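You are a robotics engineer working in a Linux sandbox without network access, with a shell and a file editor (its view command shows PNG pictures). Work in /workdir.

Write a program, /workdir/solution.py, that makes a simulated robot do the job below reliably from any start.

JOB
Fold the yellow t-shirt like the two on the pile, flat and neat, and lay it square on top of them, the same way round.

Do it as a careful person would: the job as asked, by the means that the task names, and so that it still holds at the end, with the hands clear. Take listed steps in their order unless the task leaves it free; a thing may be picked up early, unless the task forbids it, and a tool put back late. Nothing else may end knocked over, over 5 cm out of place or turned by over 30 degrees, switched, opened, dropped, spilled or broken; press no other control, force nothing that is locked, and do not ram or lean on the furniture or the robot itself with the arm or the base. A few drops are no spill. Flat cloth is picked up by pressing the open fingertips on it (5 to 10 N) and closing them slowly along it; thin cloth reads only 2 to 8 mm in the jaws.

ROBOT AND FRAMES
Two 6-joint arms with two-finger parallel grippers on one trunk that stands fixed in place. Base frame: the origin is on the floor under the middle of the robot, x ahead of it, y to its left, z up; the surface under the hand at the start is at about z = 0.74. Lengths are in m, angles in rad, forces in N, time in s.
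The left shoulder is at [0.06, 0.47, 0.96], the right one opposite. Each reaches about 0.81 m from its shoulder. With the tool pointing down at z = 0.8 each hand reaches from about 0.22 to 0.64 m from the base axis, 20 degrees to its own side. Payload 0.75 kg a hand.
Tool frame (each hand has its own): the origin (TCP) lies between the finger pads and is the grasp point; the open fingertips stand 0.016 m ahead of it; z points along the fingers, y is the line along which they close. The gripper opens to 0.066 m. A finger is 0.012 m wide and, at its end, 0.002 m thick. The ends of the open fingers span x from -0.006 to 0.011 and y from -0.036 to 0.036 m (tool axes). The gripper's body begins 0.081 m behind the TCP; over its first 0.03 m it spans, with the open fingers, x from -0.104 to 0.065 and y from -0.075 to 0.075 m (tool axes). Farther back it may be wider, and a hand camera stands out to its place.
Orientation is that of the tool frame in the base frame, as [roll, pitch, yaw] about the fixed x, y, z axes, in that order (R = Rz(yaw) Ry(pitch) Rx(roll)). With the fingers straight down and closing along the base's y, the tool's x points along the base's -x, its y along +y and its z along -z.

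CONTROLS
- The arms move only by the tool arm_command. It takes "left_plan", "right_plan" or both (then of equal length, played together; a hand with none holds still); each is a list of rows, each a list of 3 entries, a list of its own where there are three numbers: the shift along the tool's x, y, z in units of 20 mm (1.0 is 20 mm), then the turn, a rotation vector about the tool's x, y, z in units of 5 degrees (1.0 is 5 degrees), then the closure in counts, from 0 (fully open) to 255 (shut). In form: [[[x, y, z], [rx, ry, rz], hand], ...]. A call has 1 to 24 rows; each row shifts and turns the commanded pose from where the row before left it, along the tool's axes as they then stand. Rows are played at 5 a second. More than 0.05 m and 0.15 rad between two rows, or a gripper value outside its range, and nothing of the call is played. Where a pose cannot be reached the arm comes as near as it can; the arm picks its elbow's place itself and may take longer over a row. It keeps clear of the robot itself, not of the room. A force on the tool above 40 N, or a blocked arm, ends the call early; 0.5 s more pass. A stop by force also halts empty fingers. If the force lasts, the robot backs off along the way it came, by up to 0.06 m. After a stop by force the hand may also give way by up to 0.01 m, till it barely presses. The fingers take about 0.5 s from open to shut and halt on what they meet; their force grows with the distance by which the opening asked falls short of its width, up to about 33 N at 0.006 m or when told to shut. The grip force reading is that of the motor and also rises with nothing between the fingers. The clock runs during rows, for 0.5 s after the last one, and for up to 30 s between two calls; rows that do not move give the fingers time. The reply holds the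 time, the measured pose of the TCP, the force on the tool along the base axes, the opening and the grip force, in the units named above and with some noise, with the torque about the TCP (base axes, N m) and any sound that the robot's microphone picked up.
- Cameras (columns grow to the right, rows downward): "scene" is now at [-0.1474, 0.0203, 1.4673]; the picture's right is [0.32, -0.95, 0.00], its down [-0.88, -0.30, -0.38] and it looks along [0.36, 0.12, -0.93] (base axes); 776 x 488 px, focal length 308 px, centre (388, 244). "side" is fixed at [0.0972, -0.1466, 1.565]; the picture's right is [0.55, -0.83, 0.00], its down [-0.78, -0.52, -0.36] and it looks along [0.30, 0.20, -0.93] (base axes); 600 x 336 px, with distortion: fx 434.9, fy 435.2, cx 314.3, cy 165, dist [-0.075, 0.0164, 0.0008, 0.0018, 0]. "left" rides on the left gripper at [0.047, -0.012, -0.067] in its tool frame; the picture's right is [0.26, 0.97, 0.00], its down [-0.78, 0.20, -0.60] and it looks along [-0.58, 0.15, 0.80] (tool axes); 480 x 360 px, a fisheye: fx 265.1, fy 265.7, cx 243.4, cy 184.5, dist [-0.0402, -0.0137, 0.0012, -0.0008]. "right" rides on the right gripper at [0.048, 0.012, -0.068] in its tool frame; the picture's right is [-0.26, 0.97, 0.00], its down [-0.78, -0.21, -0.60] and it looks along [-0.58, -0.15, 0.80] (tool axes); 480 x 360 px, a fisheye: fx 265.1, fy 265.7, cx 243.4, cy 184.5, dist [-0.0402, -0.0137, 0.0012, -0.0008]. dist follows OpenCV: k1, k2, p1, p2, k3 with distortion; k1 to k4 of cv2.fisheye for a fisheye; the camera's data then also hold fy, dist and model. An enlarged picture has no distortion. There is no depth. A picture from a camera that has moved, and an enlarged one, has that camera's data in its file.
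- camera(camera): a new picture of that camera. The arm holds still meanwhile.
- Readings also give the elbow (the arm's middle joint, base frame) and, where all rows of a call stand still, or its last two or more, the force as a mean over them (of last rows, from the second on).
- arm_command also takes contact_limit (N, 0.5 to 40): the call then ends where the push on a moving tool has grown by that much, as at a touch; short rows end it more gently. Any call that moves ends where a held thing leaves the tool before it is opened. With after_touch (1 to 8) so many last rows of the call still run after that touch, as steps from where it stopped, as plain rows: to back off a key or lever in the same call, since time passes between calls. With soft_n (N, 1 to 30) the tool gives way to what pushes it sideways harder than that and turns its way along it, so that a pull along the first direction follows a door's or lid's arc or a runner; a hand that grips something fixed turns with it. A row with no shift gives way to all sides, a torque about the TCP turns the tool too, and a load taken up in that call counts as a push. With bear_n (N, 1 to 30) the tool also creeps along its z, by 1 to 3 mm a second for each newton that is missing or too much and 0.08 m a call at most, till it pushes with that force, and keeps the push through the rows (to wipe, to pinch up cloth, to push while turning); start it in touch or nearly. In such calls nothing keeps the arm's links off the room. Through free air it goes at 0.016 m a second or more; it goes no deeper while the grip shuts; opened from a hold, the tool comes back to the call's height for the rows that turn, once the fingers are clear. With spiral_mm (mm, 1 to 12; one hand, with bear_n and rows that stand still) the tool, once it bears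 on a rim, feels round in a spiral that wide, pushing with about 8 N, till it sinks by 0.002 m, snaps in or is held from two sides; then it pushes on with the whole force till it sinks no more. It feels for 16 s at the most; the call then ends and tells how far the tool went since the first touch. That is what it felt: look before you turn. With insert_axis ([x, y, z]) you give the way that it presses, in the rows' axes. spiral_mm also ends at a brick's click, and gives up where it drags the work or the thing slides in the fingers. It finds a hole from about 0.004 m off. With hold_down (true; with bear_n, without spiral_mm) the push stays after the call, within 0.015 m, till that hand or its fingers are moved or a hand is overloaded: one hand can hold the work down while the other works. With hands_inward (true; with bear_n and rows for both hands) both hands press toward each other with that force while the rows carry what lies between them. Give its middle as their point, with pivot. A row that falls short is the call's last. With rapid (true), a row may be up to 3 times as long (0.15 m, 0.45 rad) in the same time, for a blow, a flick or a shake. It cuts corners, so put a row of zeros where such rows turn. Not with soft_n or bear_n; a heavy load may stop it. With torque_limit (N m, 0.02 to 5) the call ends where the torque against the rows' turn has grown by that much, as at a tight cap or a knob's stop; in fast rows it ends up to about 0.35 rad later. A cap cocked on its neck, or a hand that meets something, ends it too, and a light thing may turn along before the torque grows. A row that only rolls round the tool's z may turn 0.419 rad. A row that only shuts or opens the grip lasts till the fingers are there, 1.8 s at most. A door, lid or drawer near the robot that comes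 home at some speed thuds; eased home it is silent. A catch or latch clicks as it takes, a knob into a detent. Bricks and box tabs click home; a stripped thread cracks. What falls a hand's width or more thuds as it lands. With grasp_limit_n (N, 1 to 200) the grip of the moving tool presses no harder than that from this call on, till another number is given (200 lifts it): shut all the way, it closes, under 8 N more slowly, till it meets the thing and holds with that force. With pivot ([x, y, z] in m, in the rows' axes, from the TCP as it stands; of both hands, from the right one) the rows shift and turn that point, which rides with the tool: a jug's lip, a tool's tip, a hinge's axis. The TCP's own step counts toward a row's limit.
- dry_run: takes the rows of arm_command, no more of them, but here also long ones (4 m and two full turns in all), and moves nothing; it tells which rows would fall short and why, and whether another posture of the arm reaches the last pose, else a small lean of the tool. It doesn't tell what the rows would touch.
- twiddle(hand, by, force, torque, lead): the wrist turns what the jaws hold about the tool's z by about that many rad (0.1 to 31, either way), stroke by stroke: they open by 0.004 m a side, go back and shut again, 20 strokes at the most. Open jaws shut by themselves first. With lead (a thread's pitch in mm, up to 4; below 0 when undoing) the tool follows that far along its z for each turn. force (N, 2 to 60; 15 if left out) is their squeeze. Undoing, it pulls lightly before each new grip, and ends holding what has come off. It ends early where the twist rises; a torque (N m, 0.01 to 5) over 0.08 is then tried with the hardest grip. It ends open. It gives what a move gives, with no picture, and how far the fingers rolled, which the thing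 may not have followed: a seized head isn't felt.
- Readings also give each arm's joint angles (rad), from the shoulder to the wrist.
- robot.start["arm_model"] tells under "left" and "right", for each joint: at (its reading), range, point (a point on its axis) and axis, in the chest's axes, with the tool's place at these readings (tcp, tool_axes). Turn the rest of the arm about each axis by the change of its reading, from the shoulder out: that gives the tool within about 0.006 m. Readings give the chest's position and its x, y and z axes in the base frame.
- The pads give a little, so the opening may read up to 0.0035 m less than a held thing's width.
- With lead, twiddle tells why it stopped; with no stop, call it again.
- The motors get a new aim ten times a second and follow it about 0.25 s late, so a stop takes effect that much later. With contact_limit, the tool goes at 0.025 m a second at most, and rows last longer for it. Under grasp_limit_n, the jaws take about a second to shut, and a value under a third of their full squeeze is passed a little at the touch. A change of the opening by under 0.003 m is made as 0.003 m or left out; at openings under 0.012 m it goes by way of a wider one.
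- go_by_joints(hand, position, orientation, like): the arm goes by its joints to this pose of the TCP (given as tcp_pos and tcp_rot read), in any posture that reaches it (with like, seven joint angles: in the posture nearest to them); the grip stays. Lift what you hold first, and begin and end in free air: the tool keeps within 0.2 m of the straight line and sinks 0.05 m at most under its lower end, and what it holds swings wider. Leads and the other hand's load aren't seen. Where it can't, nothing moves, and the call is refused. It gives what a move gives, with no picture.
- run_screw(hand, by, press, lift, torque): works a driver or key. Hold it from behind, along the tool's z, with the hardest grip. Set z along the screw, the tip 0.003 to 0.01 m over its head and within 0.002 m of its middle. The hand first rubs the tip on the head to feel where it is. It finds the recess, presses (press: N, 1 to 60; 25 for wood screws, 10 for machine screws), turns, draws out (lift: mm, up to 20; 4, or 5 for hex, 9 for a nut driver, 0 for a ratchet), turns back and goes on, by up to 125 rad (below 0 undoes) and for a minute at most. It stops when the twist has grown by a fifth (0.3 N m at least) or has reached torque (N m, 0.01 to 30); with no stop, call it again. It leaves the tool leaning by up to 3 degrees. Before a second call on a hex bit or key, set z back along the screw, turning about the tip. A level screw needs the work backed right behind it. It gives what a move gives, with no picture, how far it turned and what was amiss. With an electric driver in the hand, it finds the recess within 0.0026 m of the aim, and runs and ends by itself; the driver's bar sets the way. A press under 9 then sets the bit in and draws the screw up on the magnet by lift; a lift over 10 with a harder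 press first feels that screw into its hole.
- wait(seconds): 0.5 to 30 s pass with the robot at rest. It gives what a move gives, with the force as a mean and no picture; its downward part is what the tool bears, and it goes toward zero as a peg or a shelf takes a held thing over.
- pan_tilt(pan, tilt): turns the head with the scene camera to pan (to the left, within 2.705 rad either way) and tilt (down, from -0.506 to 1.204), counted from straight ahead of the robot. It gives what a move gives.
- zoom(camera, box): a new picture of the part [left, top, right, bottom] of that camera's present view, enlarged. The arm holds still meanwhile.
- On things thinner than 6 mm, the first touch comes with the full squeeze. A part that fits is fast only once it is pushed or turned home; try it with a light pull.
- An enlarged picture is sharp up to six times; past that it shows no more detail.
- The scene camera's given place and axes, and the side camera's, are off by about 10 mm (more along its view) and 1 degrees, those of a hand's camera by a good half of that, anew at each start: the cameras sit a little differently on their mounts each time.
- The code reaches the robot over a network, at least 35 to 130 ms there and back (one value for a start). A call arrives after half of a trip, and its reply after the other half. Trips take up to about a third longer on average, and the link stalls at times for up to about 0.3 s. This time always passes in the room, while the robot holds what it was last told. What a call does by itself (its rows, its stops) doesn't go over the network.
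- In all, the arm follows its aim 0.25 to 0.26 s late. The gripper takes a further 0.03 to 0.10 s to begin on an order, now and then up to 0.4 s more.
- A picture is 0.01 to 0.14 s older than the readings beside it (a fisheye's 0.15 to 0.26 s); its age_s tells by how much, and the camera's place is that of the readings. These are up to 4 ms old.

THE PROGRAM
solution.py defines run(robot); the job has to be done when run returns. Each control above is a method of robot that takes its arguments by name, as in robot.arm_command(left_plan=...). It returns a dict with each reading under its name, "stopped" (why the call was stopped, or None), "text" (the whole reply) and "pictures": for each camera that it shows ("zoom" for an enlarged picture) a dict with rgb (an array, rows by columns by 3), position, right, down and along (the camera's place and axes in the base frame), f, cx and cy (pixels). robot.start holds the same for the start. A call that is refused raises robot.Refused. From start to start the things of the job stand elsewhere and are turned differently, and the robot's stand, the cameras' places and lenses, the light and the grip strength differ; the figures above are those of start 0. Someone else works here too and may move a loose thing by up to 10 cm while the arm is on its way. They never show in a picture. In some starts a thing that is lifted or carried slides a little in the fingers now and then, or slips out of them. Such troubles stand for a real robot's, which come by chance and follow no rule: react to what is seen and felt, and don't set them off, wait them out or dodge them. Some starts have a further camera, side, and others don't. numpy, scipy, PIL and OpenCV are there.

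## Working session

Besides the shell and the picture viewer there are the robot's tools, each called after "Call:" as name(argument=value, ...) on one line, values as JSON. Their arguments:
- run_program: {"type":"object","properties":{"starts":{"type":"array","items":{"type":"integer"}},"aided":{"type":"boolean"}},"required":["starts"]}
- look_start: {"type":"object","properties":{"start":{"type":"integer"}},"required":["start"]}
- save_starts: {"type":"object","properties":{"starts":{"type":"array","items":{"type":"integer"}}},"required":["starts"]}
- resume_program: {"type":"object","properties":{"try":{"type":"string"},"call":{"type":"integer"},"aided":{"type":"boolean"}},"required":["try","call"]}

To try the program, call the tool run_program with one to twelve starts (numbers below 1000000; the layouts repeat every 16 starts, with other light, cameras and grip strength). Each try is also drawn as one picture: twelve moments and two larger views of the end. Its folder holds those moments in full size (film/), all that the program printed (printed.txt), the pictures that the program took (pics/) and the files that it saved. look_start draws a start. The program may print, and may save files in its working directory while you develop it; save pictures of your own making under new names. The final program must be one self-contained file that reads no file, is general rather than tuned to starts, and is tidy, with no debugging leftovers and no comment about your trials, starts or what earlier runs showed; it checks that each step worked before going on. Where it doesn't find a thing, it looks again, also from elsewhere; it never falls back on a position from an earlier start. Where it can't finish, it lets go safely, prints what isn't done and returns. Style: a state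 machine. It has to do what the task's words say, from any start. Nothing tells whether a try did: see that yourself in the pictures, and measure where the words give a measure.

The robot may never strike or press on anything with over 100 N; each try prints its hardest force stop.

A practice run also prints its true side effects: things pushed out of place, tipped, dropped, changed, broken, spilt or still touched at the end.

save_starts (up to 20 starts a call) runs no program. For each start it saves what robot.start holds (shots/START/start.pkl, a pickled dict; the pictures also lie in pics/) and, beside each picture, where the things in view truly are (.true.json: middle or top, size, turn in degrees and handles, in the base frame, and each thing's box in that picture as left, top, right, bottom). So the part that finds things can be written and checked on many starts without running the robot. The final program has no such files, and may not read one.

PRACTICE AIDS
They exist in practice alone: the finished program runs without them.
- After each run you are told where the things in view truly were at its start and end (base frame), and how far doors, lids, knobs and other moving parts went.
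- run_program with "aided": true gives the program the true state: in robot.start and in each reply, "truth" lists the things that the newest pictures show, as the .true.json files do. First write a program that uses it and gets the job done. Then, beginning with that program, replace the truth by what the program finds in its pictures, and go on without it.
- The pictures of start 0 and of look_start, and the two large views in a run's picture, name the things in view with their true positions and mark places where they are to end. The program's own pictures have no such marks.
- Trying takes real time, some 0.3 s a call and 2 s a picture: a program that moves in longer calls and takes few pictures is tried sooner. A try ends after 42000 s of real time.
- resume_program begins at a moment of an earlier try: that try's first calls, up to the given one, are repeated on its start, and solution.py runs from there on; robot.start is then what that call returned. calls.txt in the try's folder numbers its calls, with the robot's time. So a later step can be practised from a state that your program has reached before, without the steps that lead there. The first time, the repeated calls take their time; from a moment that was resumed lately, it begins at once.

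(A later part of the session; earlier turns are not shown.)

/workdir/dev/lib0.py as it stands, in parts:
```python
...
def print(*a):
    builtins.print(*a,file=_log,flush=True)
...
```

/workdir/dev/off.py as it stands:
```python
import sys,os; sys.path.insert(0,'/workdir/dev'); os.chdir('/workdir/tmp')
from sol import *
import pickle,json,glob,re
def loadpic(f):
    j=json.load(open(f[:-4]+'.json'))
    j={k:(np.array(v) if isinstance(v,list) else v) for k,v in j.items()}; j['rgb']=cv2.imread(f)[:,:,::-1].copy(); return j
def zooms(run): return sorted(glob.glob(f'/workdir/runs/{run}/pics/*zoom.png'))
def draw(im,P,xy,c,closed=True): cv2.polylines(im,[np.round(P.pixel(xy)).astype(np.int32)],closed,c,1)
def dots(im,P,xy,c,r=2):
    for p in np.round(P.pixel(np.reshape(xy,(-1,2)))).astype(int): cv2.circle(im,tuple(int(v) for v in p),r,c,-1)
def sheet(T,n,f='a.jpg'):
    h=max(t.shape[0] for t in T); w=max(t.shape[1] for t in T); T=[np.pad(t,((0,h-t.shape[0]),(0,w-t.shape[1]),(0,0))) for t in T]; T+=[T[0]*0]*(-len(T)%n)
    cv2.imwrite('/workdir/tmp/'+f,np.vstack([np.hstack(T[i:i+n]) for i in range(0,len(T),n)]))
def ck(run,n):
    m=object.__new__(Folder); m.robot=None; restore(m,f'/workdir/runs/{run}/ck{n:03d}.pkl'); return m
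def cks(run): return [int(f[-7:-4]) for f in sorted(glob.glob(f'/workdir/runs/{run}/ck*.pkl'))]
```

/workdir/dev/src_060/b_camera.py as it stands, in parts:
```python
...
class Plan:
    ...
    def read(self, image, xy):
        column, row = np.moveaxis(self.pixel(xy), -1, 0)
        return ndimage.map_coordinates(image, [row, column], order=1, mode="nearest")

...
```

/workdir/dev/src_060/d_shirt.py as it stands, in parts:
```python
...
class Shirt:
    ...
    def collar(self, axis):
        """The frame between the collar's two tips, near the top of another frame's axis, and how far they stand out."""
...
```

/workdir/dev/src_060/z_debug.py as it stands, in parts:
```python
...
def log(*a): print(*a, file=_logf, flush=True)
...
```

View /workdir/tmp/a.jpg

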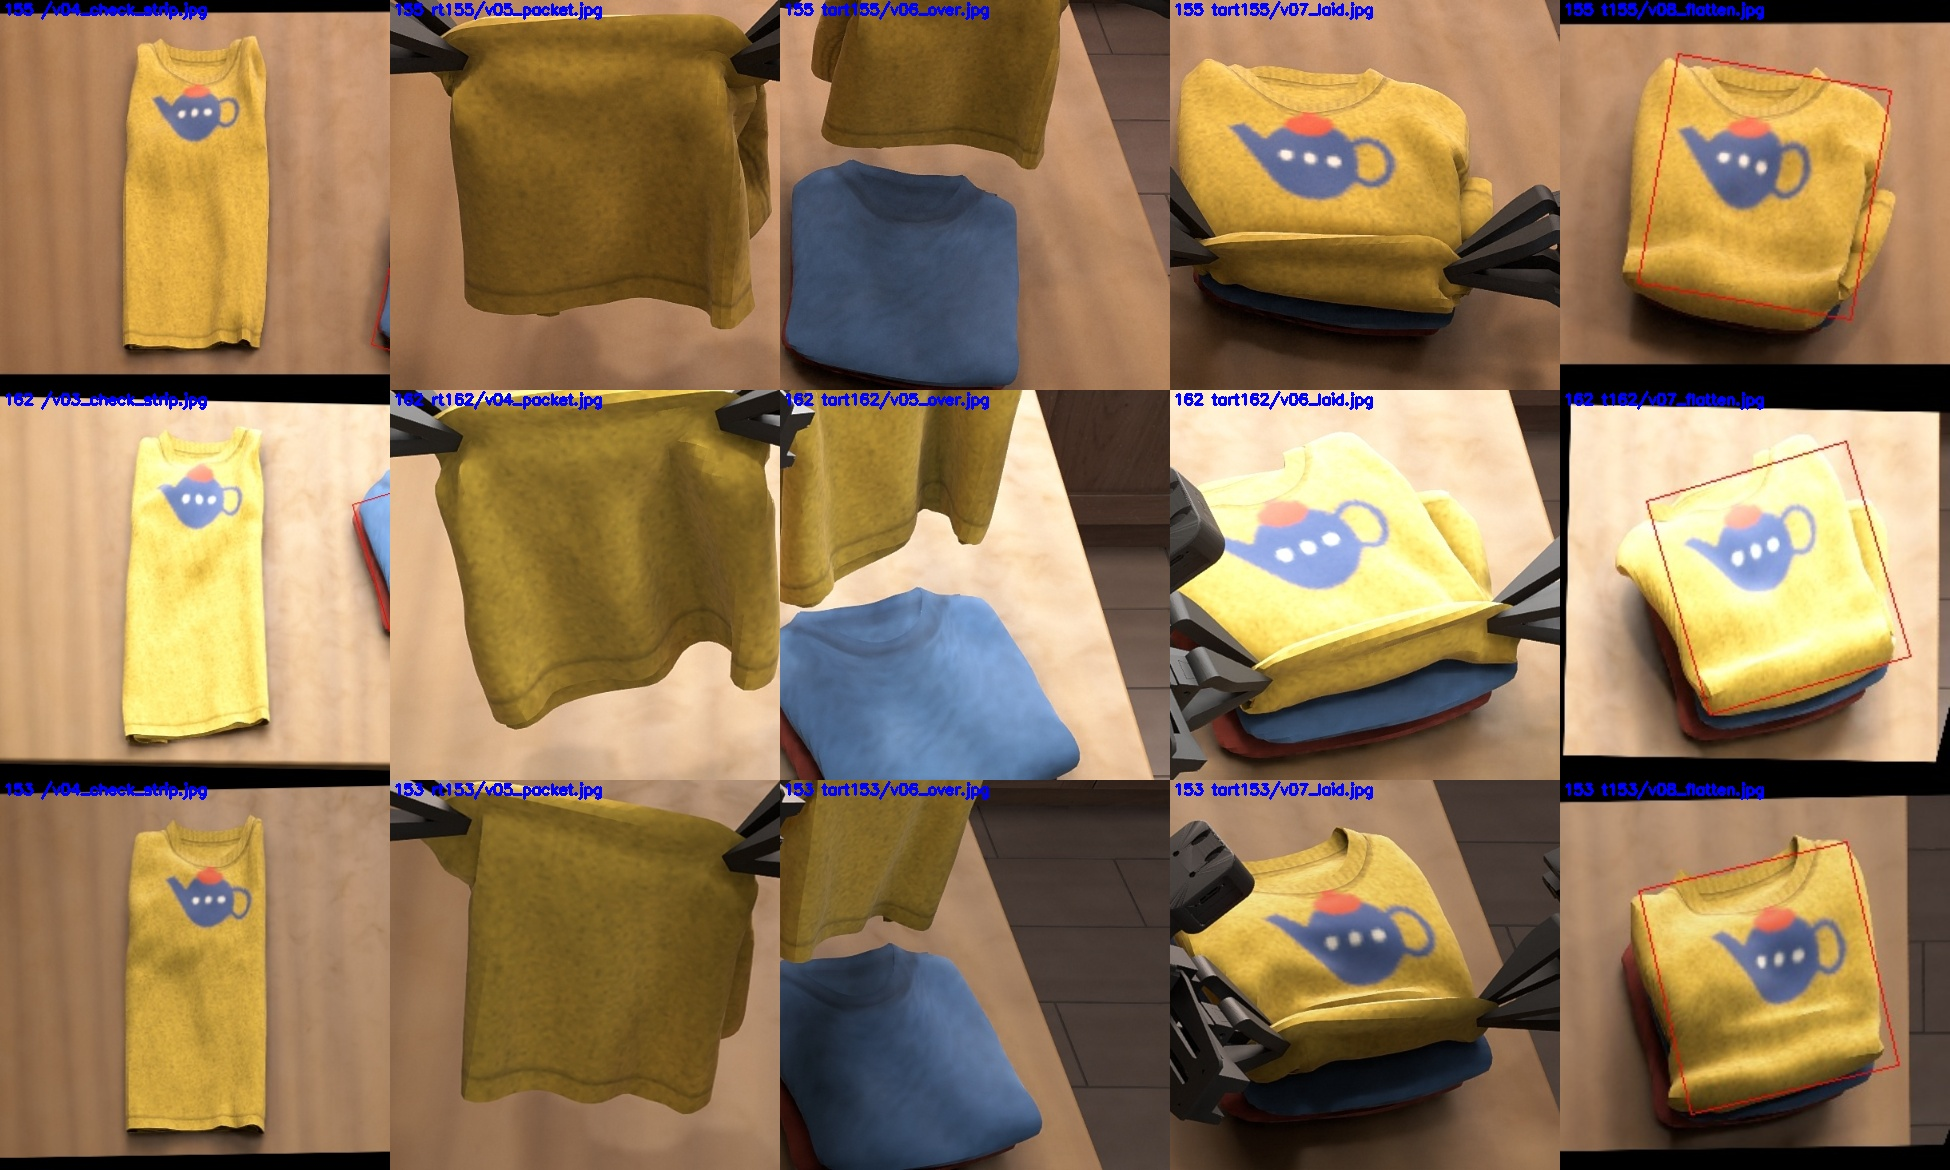

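View /workdir/runs/060_start160/mont0.jpg

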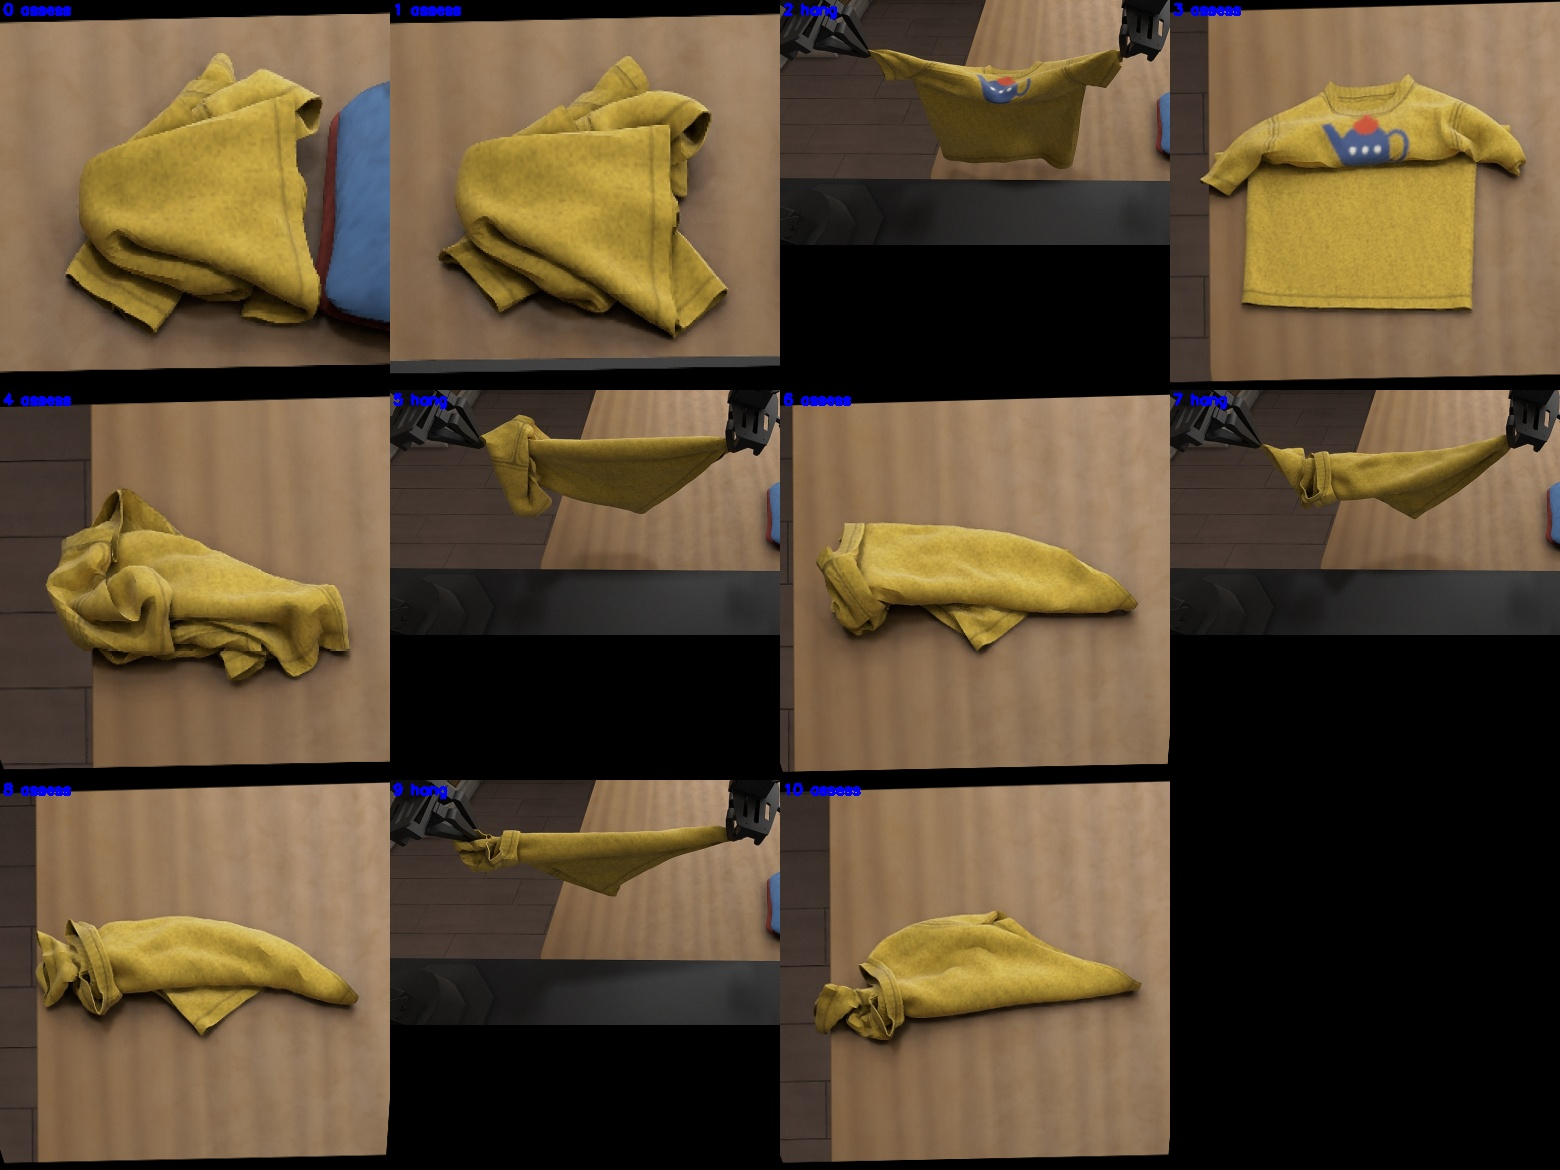

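```bash
cd /workdir; grep -A22 "STATE hang_by_crease" runs/060_start160/log.txt | head -24 | cut -c1-230; grep -A12 "STATE open_heap" runs/060_start154/log.txt | head -12 | cut -c1-230; grep -l "left the tool" runs/*/log.txt runs/*/printed.txt 2>/dev/null
```

```text
STATE hang_by_crease call=41 t=52.8 real=763
   option 1 left 0.89 0.00 [0.65 0.11] [-1.  0.]
   pinch left meet [0.574 0.071] place [0.575 0.077] cost 0.30 fingers [ 0.474 -0.071 -0.878] y [0.148 0.989 0.   ] right meet [0.335 0.084] place [0.334 0.09 ] cost 0.59 fingers [ 0.467  0.108 -0.878] y [-0.225  0.974  0.   ]
  . t=57.7 real=774 n=16 l:[0.569 0.083 0.782] lag[-5  6 -3] F[-6  7  3] o=42.5 r:[0.336 0.086 0.789] lag[ 2 -3  4] F[ -5 -12   3] o=41.8
  . t=59.1 real=796 n=3 l:[0.577 0.076 0.743] lag[-1  4  5] F[-10   9   9] o=42.5 r:[0.337 0.089 0.742] lag[ 5 -3  4] F[ -4 -13   4] o=41.8
   roll left 0.1 T[0.11, 0.25, 0.1] right -0.5 T[-0.25, 0.15, -0.17]
  . t=61.5 real=870 n=9 l:[0.573 0.075 0.751] lag[ -5   8 -19] F[ 14 -12  -7] o=4.2 r:[0.336 0.082 0.758] lag[  2  -4 -12] F[ 6 16 -7] o=4.4
STATE stretch_crease call=45 t=61.5 real=870
  . t=62.5 real=896 n=2 l:[0.571 0.076 0.794] lag[ -6   9 -26] F[ 2 -1 -7] o=4.2 r:[0.334 0.08  0.804] lag[  0  -6 -16] F[ 1  2 -6] o=4.4
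  . t=64.5 real=940 n=6 l:[0.606 0.057 1.022] lag[  1   7 -48] F[0 1 3] o=4.2 r:[0.28  0.053 1.032] lag[  0   3 -38] F[1 6 4] o=0.0
   TEXT ['time_s: 64.5', 'stops so far: 1, the hardest at 57 N', 'stopped in row 6 (right hand): the held thing left the tool; the commanded pose is now the measured one']
   FAILED stopped in row 6 (right hand): the held thing left the tool; the commanded pose is now the measured one
STATE recover call=47 t=64.5 real=940
  . t=68.5 real=1001 n=15 r:[ 0.236 -0.498  1.   ] lag[ -4   2 -10] F[-3  1 -5] o=31.9
  . t=70.9 real=1057 n=9 l:[0.424 0.074 1.082] lag[  4  -1 -18] F[ 2 -2 -4] o=3.7
  . t=73.7 real=1129 n=11 l:[0.459 0.342 0.768] lag[-1 -3  3] F[2 0 4] o=3.7
STATE release call=50 t=73.7 real=1129
  . t=75.8 real=1176 n=4 l:[0.453 0.369 0.88 ] lag[ -7  -1 -10] F[ 0 -1 -6] o=31.9
  . t=77.0 real=1182 n=3 r:[ 0.239 -0.523  1.029] lag[ -1   2 -11] F[-1  2 -6] o=31.9
   by joints left [ 0.001 -0.    -0.001] None [-0.506, -0.705, 0.0, 2.314, 0.281, 1.433, -1.239]
   by joints right [-0.001  0.    -0.001] None [-0.496, -0.684, 0.0, 2.304, 0.281, 1.429, -1.222]
STATE assess call=54 t=79.8 real=1189
  . t=80.8 real=1191 n=2 l:[0.241 0.5   1.008] lag[ 1  0 -2] F[5 1 2] o=31.9 r:[ 0.239 -0.5    1.008] lag[-1  0 -2] F[ 4 -3  4] o=31.9
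STATE open_heap call=12 t=12.8 real=42
   pinch left meet [ 0.525 -0.006] place [ 0.52  -0.009] cost 0.14 fingers [ 0.286 -0.487 -0.825] y [0.862 0.507 0.   ] right meet [ 0.509 -0.201] place [ 0.514 -0.202] cost 0.34 fingers [ 0.075  0.56  -0.825] y [-0.991  0.132  0.
  . t=17.1 real=52 n=15 l:[ 0.518 -0.006  0.791] lag[-2  3  6] F[-9  7  4] o=44.9 r:[ 0.51  -0.204  0.787] lag[-4 -2  2] F[-8 -5  4] o=40.0
  . t=18.6 real=78 n=3 l:[ 0.522 -0.011  0.748] lag[ 1  1 10] F[-15  16  14] o=45.2 r:[ 0.516 -0.201  0.741] lag[-2 -1  3] F[-9 -5  5] o=40.0
   roll left 0.2 T[0.29, 0.53, -0.39] right -0.6 T[0.05, 0.22, 0.24]
  . t=21.0 real=168 n=9 l:[ 0.524 -0.008  0.753] lag[ -3   0 -17] F[ 8 -9 -7] o=4.1 r:[ 0.513 -0.2    0.762] lag[ 2  0 -8] F[11  3 -7] o=2.6
STATE spread call=16 t=21.0 real=168
   spot [ 0.62 -0.02] [0.819 0.574]
  . t=22.5 real=215 n=3 l:[ 0.523 -0.008  0.851] lag[ -3   1 -19] F[ 0  0 -6] o=4.1 r:[ 0.507 -0.2    0.859] lag[ -4   0 -11] F[-1  0 -7] o=2.6
  . t=24.5 real=275 n=7 l:[ 0.347 -0.066  1.067] lag[  1  -1 -13] F[ 5 -8 -1] o=4.1 r:[ 0.481 -0.26   1.081] lag[-3  1  1] F[-16  -3  -8] o=2.6
  . t=25.3 real=294 n=1 l:[ 0.343 -0.054  1.066] lag[  5  -1 -14] F[ 5 -9 -2] o=3.8 r:[ 0.488 -0.266  1.081] lag[-4  8  1] F[-18  -2 -11] o=2.6
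  . t=26.7 real=330 n=1 l:[ 0.331 -0.042  1.068] lag[  2  -1 -12] F[-3  3 -2] o=0.0 r:[ 0.502 -0.289  1.081] lag[ 0 -2  1] F[-11  -2  -7] o=2.6
runs/012_start13/log.txt
runs/012_start9/log.txt
runs/013_start6/log.txt
runs/042_start135/log.txt
runs/060_start154/log.txt
runs/060_start160/log.txt
runs/060_start154/printed.txt
runs/060_start160/printed.txt
```

```bash
cd /workdir/dev; cat shape.py; python3 - <<'EOF'
import glob,re
for r in ('038','039','042','054','060'):
  for d in sorted(glob.glob(f'/workdir/runs/{r}_*')):
    L=open(d+'/log.txt').read()
    i=L.find('STATE take_strip'); j=L.find('STATE lay_on_pile',i)
    if i<0 or j<0: continue
    mv=[l for l in L[i:j].splitlines() if l.startswith('  . ')]
    o=re.findall(r'o=([\d.]+)',[l for l in L[j:].splitlines() if l.startswith('  . ')][0])
    w=re.findall(r'strip \[([\d.]+)',L[:i])[-1]; pr=re.findall(r'strip collar.*print \[ *(-?[\d.]+)',L[:i])
    res=re.findall(r'result size (.*)',L[j:])
    print(d[-12:].replace('start',''),'w',w,'print',pr[-1:] ,'held',o,'R' if 'RETRY' in L[i:j] else ' ',res[0][:110] if res else '')
EOF
```

```text
"""shape.py RUN... : packet outlines in the pile's frame"""
from off import *
T=[]
for r in sys.argv[1:]:
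  for d in sorted(glob.glob(f'/workdir/runs/{r}' if '_' in r else f'/workdir/runs/{r}_*')):
    run=d.split('/')[-1]; L=open(d+'/log.txt').read()
    n=re.findall(r'STATE finish call=(\d+)',L); s=re.findall(r'  strip \[([\d.]+)',L)
    if not n or 'STATE check_pile' not in L: continue
    try: m=ck(run,int(n[0]))
    except Exception as e: print(run,e); continue
    o=true_outline(m.shirt.plan,m.shirt.outline,.026); p=m.pile.frame.local(o)*1000
    lo,hi=p.min(0),p.max(0); R=cv2.minAreaRect(p.astype(np.float32)); A=cv2.contourArea(p.astype(np.float32))
    E=[np.array([np.max(sd*p[np.abs(p[:,1]-v)<5,0],initial=0) for v in range(-70,71,10)]) for sd in (-1,1)]
    print(run[:3],run[9:],'strip',s[-1] if s else '',f'u {lo[0]:.0f} {hi[0]:.0f} v {lo[1]:.0f} {hi[1]:.0f} size {hi[0]-lo[0]:.0f}x{hi[1]-lo[1]:.0f} minrect {min(R[1]):.0f}x{max(R[1]):.0f} fill {A/R[1][0]/R[1][1]:.2f} median w {np.median(E[0]+E[1]):.0f} fold w {(E[0]+E[1])[-2]:.0f} out {E[0].max()-np.median(E[0]):.0f} {E[1].max()-np.median(E[1]):.0f}')
    g=np.stack(np.meshgrid(np.arange(-150,150),np.arange(-150,150)),-1)/1000; W=m.pile.frame.world(g)
    im=np.ascontiguousarray(m.shirt.plan.view.sample(np.dstack([W,np.full((300,300),TABLE_Z+.055)]))[:,:,::-1])
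    cv2.rectangle(im,(60,50),(240,249),(0,0,255),1); cv2.rectangle(im,(35,25),(265,274),(255,255,255),1); cv2.putText(im,run.replace('start',''),(3,13),0,.45,(255,0,0),1); T.append(im)
sheet(T,6)
038_101 w 0.149 print ['-0.009'] held ['6.1', '5.1']   [-0.004  0.011] low [ 0.005 -0.003] high [0.001 0.009] turn -4.0 out 0.009
038_103 w 0.174 print ['0.007'] held ['6.1', '6.5']   [ 0.039 -0.   ] low [-0.028  0.004] high [0.011 0.004] turn -8.0 out 0.011
038_105 w 0.161 print ['-0.004'] held ['6.3', '6.3']   [0.01  0.014] low [-0.009 -0.004] high [0.002 0.011] turn 3.0 out 0.006
038_107 w 0.149 print ['-0.01'] held ['6.5', '7.2']   [-0.006  0.013] low [ 0.008 -0.003] high [0.001 0.01 ] turn -2.0 out 0.005
038_108 w 0.157 print ['0.018'] held ['4.3', '4.0']   [0.02  0.012] low [-0.029 -0.009] high [-0.009  0.004] turn 8.0 out 0.009
038_109 w 0.154 print ['-0.01'] held ['6.4', '5.8']   [0.009 0.005] low [-0.021  0.011] high [-0.012  0.016] turn 2.0 out 0.009
038_110 w 0.155 print ['-0.002'] held ['6.2', '6.2']   [-0.012  0.005] low [0.01  0.004] high [-0.003  0.008] turn -2.0 out 0.009
/038_96 w 0.162 print ['-0.003'] held ['6.7', '6.3']   [0.006 0.004] low [0.002 0.001] high [0.007 0.006] turn -4.0 out 0.005
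/038_97 w 0.149 print ['-0.006'] held ['6.2', '6.7']   [-0.01   0.012] low [0.004 0.006] high [-0.006  0.018] turn 7.0 out 0.014
/038_98 w 0.168 print ['0.021'] held ['5.7', '6.1'] R [0.028 0.007] low [-0.013  0.003] high [0.015 0.01 ] turn 9.0 out 0.007
/038_99 w 0.157 print ['-0.006'] held ['5.3', '5.4']   [-0.001  0.017] low [-0.008  0.001] high [-0.01   0.018] turn 2.0 out 0.008
039_111 w 0.167 print ['0.004'] held ['6.2', '6.2']   [0.01  0.011] low [-0.004 -0.007] high [0.006 0.004] turn 0.0 out 0.005
039_113 w 0.175 print ['-0.013'] held ['2.6', '6.1'] R 
039_114 w 0.174 print ['-0.002'] held ['6.7', '6.1'] R [0.014 0.002] low [-0.011  0.011] high [0.003 0.014] turn -5.0 out 0.006
039_115 w 0.154 print ['0.005'] held ['6.4', '4.2']   [-0.016  0.016] low [-0.01  -0.009] high [-0.026  0.007] turn 5.0 out 0.014
039_116 w 0.154 print ['-0.006'] held ['6.5', '6.1']   [ 0.007 -0.   ] low [-0.008  0.004] high [-0.001  0.004] turn 1.0 out 0.006
039_117 w 0.155 print ['-0.001'] held ['6.6', '5.3']   [0.012 0.002] low [0.003 0.001] high [0.015 0.002] turn -5.0 out 0.006
039_118 w 0.174 print ['0.001'] held ['6.1', '5.4']   [0.012 0.011] low [-0.01  -0.003] high [0.002 0.008] turn 9.0 out 0.007
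039_119 w 0.159 print ['0.005'] held ['5.1', '5.1']   [0.01  0.007] low [-0.013 -0.002] high [-0.003  0.006] turn -3.0 out 0.010
039_120 w 0.151 print ['-0.001'] held ['7.0', '7.8']   [-0.013  0.001] low [ 0.002 -0.004] high [-0.011 -0.003] turn -4.0 out 0.009
039_121 w 0.154 print ['0.001'] held ['6.5', '6.5']   [-0.003  0.002] low [ 0.003 -0.003] high [-0.    -0.001] turn -4.0 out 0.010
042_123 w 0.159 print ['-0.001'] held ['6.2', '5.9']   [0.012 0.014] low [-0.015 -0.004] high [-0.003  0.011] turn -2.0 out 0.003
042_124 w 0.177 print ['0.005'] held ['5.1', '4.3'] R [0.017 0.016] low [-0.022 -0.009] high [-0.005  0.007] turn 1.0 out 0.007
042_125 w 0.162 print ['-0.008'] held ['5.1', '6.4']   [0.018 0.018] low [-0.022 -0.009] high [-0.005  0.009] turn -2.0 out 0.009
042_126 w 0.152 print ['-0.003'] held ['6.4', '5.8']   [0.003 0.011] low [-0.005 -0.009] high [-0.002  0.002] turn -3.0 out 0.007
042_127 w 0.178 print ['0.'] held ['4.9', '4.9']   [0.028 0.026] low [-0.015 -0.011] high [0.013 0.014] turn 4.0 out 0.008
042_128 w 0.164 print ['-0.006'] held ['6.6', '5.5']   [0.017 0.002] low [0.    0.011] high [0.017 0.012] turn -5.0 out 0.006
042_129 w 0.161 print ['-0.022'] held ['4.9', '4.1'] R [-0.005  0.006] low [-0.014  0.017] high [-0.02   0.023] turn 8.0 out 0.013
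042_130 w 0.168 print ['-0.006'] held ['6.6', '5.4']   [0.024 0.01 ] low [-0.018  0.003] high [0.006 0.013] turn 2.0 out 0.007
042_131 w 0.172 print ['0.007'] held ['7.0', '7.8']   [0.017 0.017] low [-0.014 -0.005] high [0.003 0.012] turn 4.0 out 0.008
042_134 w 0.166 print ['0.012'] held ['6.6', '6.5']   [0.013 0.01 ] low [-0.001  0.009] high [0.013 0.019] turn -1.0 out 0.005
054_140 w 0.172 print ['0.007'] held ['4.5', '5.1'] R 
054_141 w 0.169 print ['-0.006'] held ['5.0', '6.2']   [0.025 0.016] low [-0.003 -0.006] high [0.022 0.01 ] turn -9.0 out 0.009
054_143 w 0.169 print ['-0.002'] held ['6.2', '6.6']   [-0.002  0.017] low [-0.004 -0.008] high [-0.006  0.009] turn -0.0 out 0.007
054_146 w 0.164 print ['0.003'] held ['6.7', '6.7']   [ 0.013 -0.   ] low [-0.017  0.003] high [-0.004  0.002] turn 0.0 out 0.008
054_147 w 0.167 print ['0.004'] held ['4.2', '4.2'] R [0.011 0.026] low [-0.011  0.007] high [0.001 0.032] turn -8.0 out 0.008
054_149 w 0.157 print ['-0.013'] held ['8.1', '5.3']   [0.003 0.008] low [-0.01  -0.006] high [-0.008  0.002] turn -2.0 out 0.004
054_150 w 0.17 print ['-0.001'] held ['6.6', '6.1']   [0.029 0.016] low [-0.015  0.001] high [0.013 0.017] turn 0.0 out 0.009
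060_153 w 0.17 print ['0.012'] held ['5.9', '5.7']   [0.012 0.013] low [-0.011 -0.   ] high [0.001 0.013] turn -5.0 out 0.009
060_155 w 0.172 print ['-0.008'] held ['6.7', '4.8']   [0.033 0.014] low [-0.021  0.007] high [0.012 0.02 ] turn 3.0 out 0.005
060_156 w 0.154 print ['-0.001'] held ['7.0', '6.2']   [-0.001  0.008] low [-0.001  0.004] high [-0.002  0.011] turn 2.0 out 0.004
060_158 w 0.161 print ['-0.'] held ['6.2', '6.7']   [-0.     0.006] low [-0.014 -0.   ] high [-0.015  0.005] turn 2.0 out 0.005
060_159 w 0.164 print ['-0.005'] held ['5.3', '6.7']   [0.007 0.01 ] low [-0.005 -0.001] high [0.002 0.01 ] turn -4.0 out 0.008
060_162 w 0.173 print ['0.002'] held ['5.0', '5.3']   [ 0.026 -0.007] low [-0.025  0.014] high [0.001 0.007] turn 1.0 out 0.011
060_163 w 0.146 print ['0.'] held ['6.7', '5.1']   [0.008 0.017] low [-0.013 -0.001] high [-0.005  0.017] turn 0.0 out 0.008
```

```bash
cd /workdir/dev; grep -n "^TUCK\|^CREASE,\|^TOE_IN" src_038/*.py src_039/*.py src_042/*.py src_053/*.py src/*.py | cut -c1-170; cat > widths.py <<'EOF'
import glob,re,sys,numpy as np
np.set_printoptions(precision=2,suppress=True,linewidth=200)
rows=[]
def parse(l):
    out={}
    for h,p,lag,F,o in re.findall(r'([lr]):\[([^\]]*)\] lag\[([^\]]*)\] F\[([^\]]*)\] o=([\d.]+)',l):
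        out[h]=(np.array(p.split(),float),np.array(lag.split(),float),np.array(F.split(),float),float(o))
    return out
for r in sys.argv[1:]:
  for d in sorted(glob.glob(f'/workdir/runs/{r}_*')):
    L=open(d+'/log.txt').read()
    i=L.find('STATE hang_by_crease'); j=L.find('STATE stretch_crease',i); t=L.find('STATE tuck_sides',j); k=L.find('   edge',t)
    if min(i,j,t,k)<0 or 'FAILED' in L[i:k] or 'STATE assess' in L[i:k]: continue
    mv=lambda a,b:[parse(l) for l in L[a:b].splitlines() if l.startswith('  . ')]
    pin=mv(i,j); hang=mv(j,t)[-1]; tuck=mv(t,k); end=[x for x in tuck if len(x)==2 and x['l'][3]<12][-1]
    e=np.array([re.findall(r'-?\d+',l) for l in L[k:].splitlines()[:2]],float); w=e.sum(0)
    c='l' if hang['l'][0][0]>hang['r'][0][0] else 'r'; h='lr'.replace(c,'')
    row=[int(r),w[1:3].mean(),w[4:6].mean(),w[7:9].mean()]
    for x in (c,h): row+=[1000*(pin[1][x][0][2]-.74),hang[x][1][2],end[x][1][2],hang[x][3],end[x][1][1]]
    row+=[1000*np.linalg.norm(hang['l'][0]-hang['r'][0])]
    rows.append(row); print(d[-12:].replace('start',''),c,np.round(row[1:],1))
R=np.array(rows); names='contact hanglag endlag thick ylag'.split()
for nm,col,off in (('collar',1,4),('hem',3,9)):
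    y=R[:,col].copy()
    print(nm,'mean',y.mean().round(1),'sd',y.std().round(1),{n:round(np.corrcoef(y,R[:,off+i])[0,1],2) for i,n in enumerate(names)},'span',round(np.corrcoef(y,R[:,-1])[0,1],2))
    X=np.c_[np.ones(len(R)),R[:,off:off+4]]; b=np.linalg.lstsq(X,y,rcond=None)[0]; print('  ',b,'resid',(y-X@b).std().round(1))
print('corr',np.corrcoef(R[:,1:4].T))
EOF
python3 widths.py 042 054 057 058 059 060
```

```text
src_038/d_shirt.py:10:CREASE, HALF_LENGTH = 0.075, 0.195              # where the long creases start at the shoulders, and the cross fold
src_038/e_plan.py:7:TUCK = [(0.06, 0.33), (0.055, 0.291), (-0.094, 0.154), (-0.064, 0.114), (0.004, 0.05), (0.034, 0.032), (0.052, 0.02)]
src_038/e_plan.py:8:TUCK_TURN = 4                                   # the first waypoint after the other crease has formed
src_038/f_machine.py:10:TOE_IN = Rotation.from_rotvec([0, -0.4, 0])     # pitching the hands inward keeps the tucked sides from swinging out
src_039/d_shirt.py:10:CREASE, HALF_LENGTH = 0.075, 0.195              # where the long creases start at the shoulders, and the cross fold
src_039/e_plan.py:7:TUCK = [(0.06, 0.33), (0.055, 0.297), (-0.094, 0.16), (-0.064, 0.12), (0.01, 0.05), (0.04, 0.032), (0.058, 0.02)]
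src_039/e_plan.py:8:TUCK_TURN = 4                                   # the first waypoint after the other crease has formed
src_039/e_plan.py:9:TUCK_EXTRA = np.array([0.005, 0.0])             # how much more cloth lies between the creases at the collar and the hem
src_039/f_machine.py:10:TOE_IN = ((0.147, 0.17), (0.15, 0.6))
src_042/d_shirt.py:10:CREASE, HALF_LENGTH = 0.078, 0.195              # where the long creases start at the shoulders, and the cross fold
src_042/e_plan.py:7:TUCK = [(0.06, 0.33), (0.055, 0.3), (-0.094, 0.165), (-0.064, 0.125), (0.015, 0.05), (0.045, 0.032), (0.063, 0.02)]
src_042/e_plan.py:8:TUCK_TURN = 4                                   # the first waypoint after the other crease has formed
src_042/e_plan.py:9:TUCK_EXTRA = np.array([0.005, 0.0])             # how much more cloth lies between the creases at the collar and the hem
src_042/f_machine.py:10:TOE_IN = ((0.147, 0.17), (0.15, 0.6))
src_053/d_shirt.py:10:CREASE, HALF_LENGTH = 0.078, 0.195              # where the long creases start at the shoulders, and the cross fold
src_053/e_plan.py:7:TUCK = [(0.06, 0.33), (0.055, 0.3), (-0.094, 0.162), (-0.064, 0.122), (0.015, 0.05), (0.043, 0.032), (0.06, 0.02)]
src_053/e_plan.py:8:TUCK_TURN = 4                                   # the first waypoint after the other crease has formed
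src_053/e_plan.py:9:TUCK_EXTRA = np.array([0.007, -0.002])            # how much more cloth lies between the creases at the collar and the hem
src_053/f_machine.py:11:TOE_IN = ((0.147, 0.17), (0.15, 0.6))
src/d_shirt.py:10:CREASE, HALF_LENGTH = 0.078, 0.195              # where the long creases start at the shoulders, and the cross fold
src/e_plan.py:7:TUCK = [(0.06, 0.33), (0.055, 0.3), (-0.094, 0.162), (-0.064, 0.122), (0.015, 0.05), (0.043, 0.032), (0.06, 0.02)]
src/e_plan.py:8:TUCK_TURN = 4                                   # the first waypoint after the other crease has formed
src/e_plan.py:9:TUCK_EXTRA = np.array([0.007, -0.002])            # how much more cloth lies between the creases at the collar and the hem
src/f_machine.py:12:TOE_IN = ((0.147, 0.17), (0.15, 0.6))
042_123 l [156.5 155.5 153.5   4.   -6.    0.    4.2  -8.    7.   -9.   -9.    3.8  -6.  334.1]
042_124 l [175.  165.5 143.5   5.   -7.    5.    4.1  -9.    6.  -12.   -7.    1.9  -7.  347.2]
042_125 l [155.  155.5 160.5   2.   -4.   -1.    3.4  -6.    3.    0.  -12.    4.   -6.  339. ]
042_126 l [148.5 152.  150.    7.  -13.   -1.    4.5  -7.    7.  -13.  -10.    2.9  -6.  336.1]
042_127 l [163.  173.5 179.5   5.  -10.    3.    3.6  -9.    8.  -11.   -8.    3.2  -6.  332.2]
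042_128 l [161.  164.  162.    2.    3.    0.    3.5  -5.    1.  -12.   -9.    3.1  -8.  349.4]
042_129 l [138.  141.  151.5   7.    0.    2.    1.7  -8.    5.   -9.   -7.    3.1  -6.  332.2]
042_130 l [165.5 164.5 166.    5.  -16.    5.    3.3  -6.    9.  -12.   -9.    3.   -6.  336.1]
042_131 l [163.  167.  171.5   6.   -5.   -2.    3.1  -5.    8.  -12.   -8.    3.1  -6.  337.2]
042_134 l [162.5 166.  164.    6.   -6.   -1.    2.9  -6.    6.  -11.  -10.    4.8  -7.  348.2]
054_140 l [166.5 170.5 159.5   5.  -29.   -6.    3.5  -3.    7.   -9.   -9.    1.9  -5.  338.7]
054_141 l [156.5 162.5 172.    2.  -14.    0.    4.3  -6.    3.  -11.   -9.    3.7  -9.  350. ]
054_143 l [157.5 163.5 168.    5.   -1.    2.    4.7  -6.    6.  -10.  -10.    3.1  -7.  338.2]
054_145 l [152.  154.  156.    4.  -17.  -14.    2.2  -4.    6.   -5.   -1.    3.3  -6.  338.2]
054_146 l [161.  163.  164.    3.  -17.    5.    3.6  -9.    8.  -11.   -9.    3.4  -6.  334.2]
054_147 l [147.5 157.5 159.5   6.  -10.    4.    3.1  -6.    7.  -12.   -8.    4.5  -4.  335.1]
054_148 l [153.5 157.  157.5   6.  -20.   -2.    3.3  -8.    7.  -13.  -11.    3.3  -8.  346.2]
054_149 l [157.  156.5 153.5   5.   -7.  -13.    4.   -8.    6.  -14.    1.    3.4  -6.  332.1]
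054_150 l [169.  170.5 166.    6.  -11.   -1.    3.2  -3.    4.  -10.   -9.    4.   -7.  339.1]
054_151 l [183.5 187.  156.5   7.  -17.  -13.    3.9 -12.    4.  -23.   -6.    2.3  -8.  322.1]
057_151 l [164.5 159.  157.    6.  -17.  -12.    3.9 -11.    5.  -23.   -5.    3.1  -9.  319.1]
058_140 l [146.5 153.  160.    5.  -26.   -9.    3.5  -9.    7.  -12.   -5.    5.4  -7.  333.4]
059_145 l [161.  161.5 159.5   3.  -15.  -14.    3.   -6.    6.   -4.   -2.    3.7  -5.  336.2]
060_153 l [166.  170.  170.5   8.   -9.    0.    3.1  -7.    4.    0.   -8.    3.3  -5.  347.2]
060_155 l [163.5 172.  169.    5.  -12.   -2.    3.6  -4.    5.  -13.  -10.    2.8  -8.  333.1]
060_156 l [151.  149.  145.    5.    0.    3.    3.4  -9.    8.  -11.   -5.    3.   -6.  346.2]
060_158 l [157.  160.5 160.    7.  -21.    0.    3.6  -4.    8.  -11.  -10.    4.2  -5.  338.2]
060_159 l [156.  157.5 159.5   6.   -3.    0.    4.2  -9.    8.   -5.   -9.    3.   -7.  345.2]
060_162 l [159.5 164.5 173.    5.   -3.    0.    3.1  -6.    7.    6.   -8.    3.1  -6.  348.1]
060_163 l [142.5 142.  143.5   5.   -3.    3.    3.   -7.    6.  -12.  -11.    3.7  -7.  334.2]
collar mean 158.6 sd 9.1 {'contact': np.float64(0.05), 'hanglag': np.float64(-0.2), 'endlag': np.float64(-0.17), 'thick': np.float64(0.31), 'ylag': np.float64(-0.08)} span -0.06
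   [137.79   0.48  -0.14  -0.23   4.75] resid 8.4
hem mean 160.4 sd 8.7 {'contact': np.float64(-0.05), 'hanglag': np.float64(0.27), 'endlag': np.float64(-0.22), 'thick': np.float64(0.14), 'ylag': np.float64(-0.02)} span 0.13
   [156.98  -0.2    0.37  -0.56   1.2 ] resid 8.1
corr [[1.   0.9  0.3 ]
 [0.9  1.   0.58]
 [0.3  0.58 1.  ]]
```

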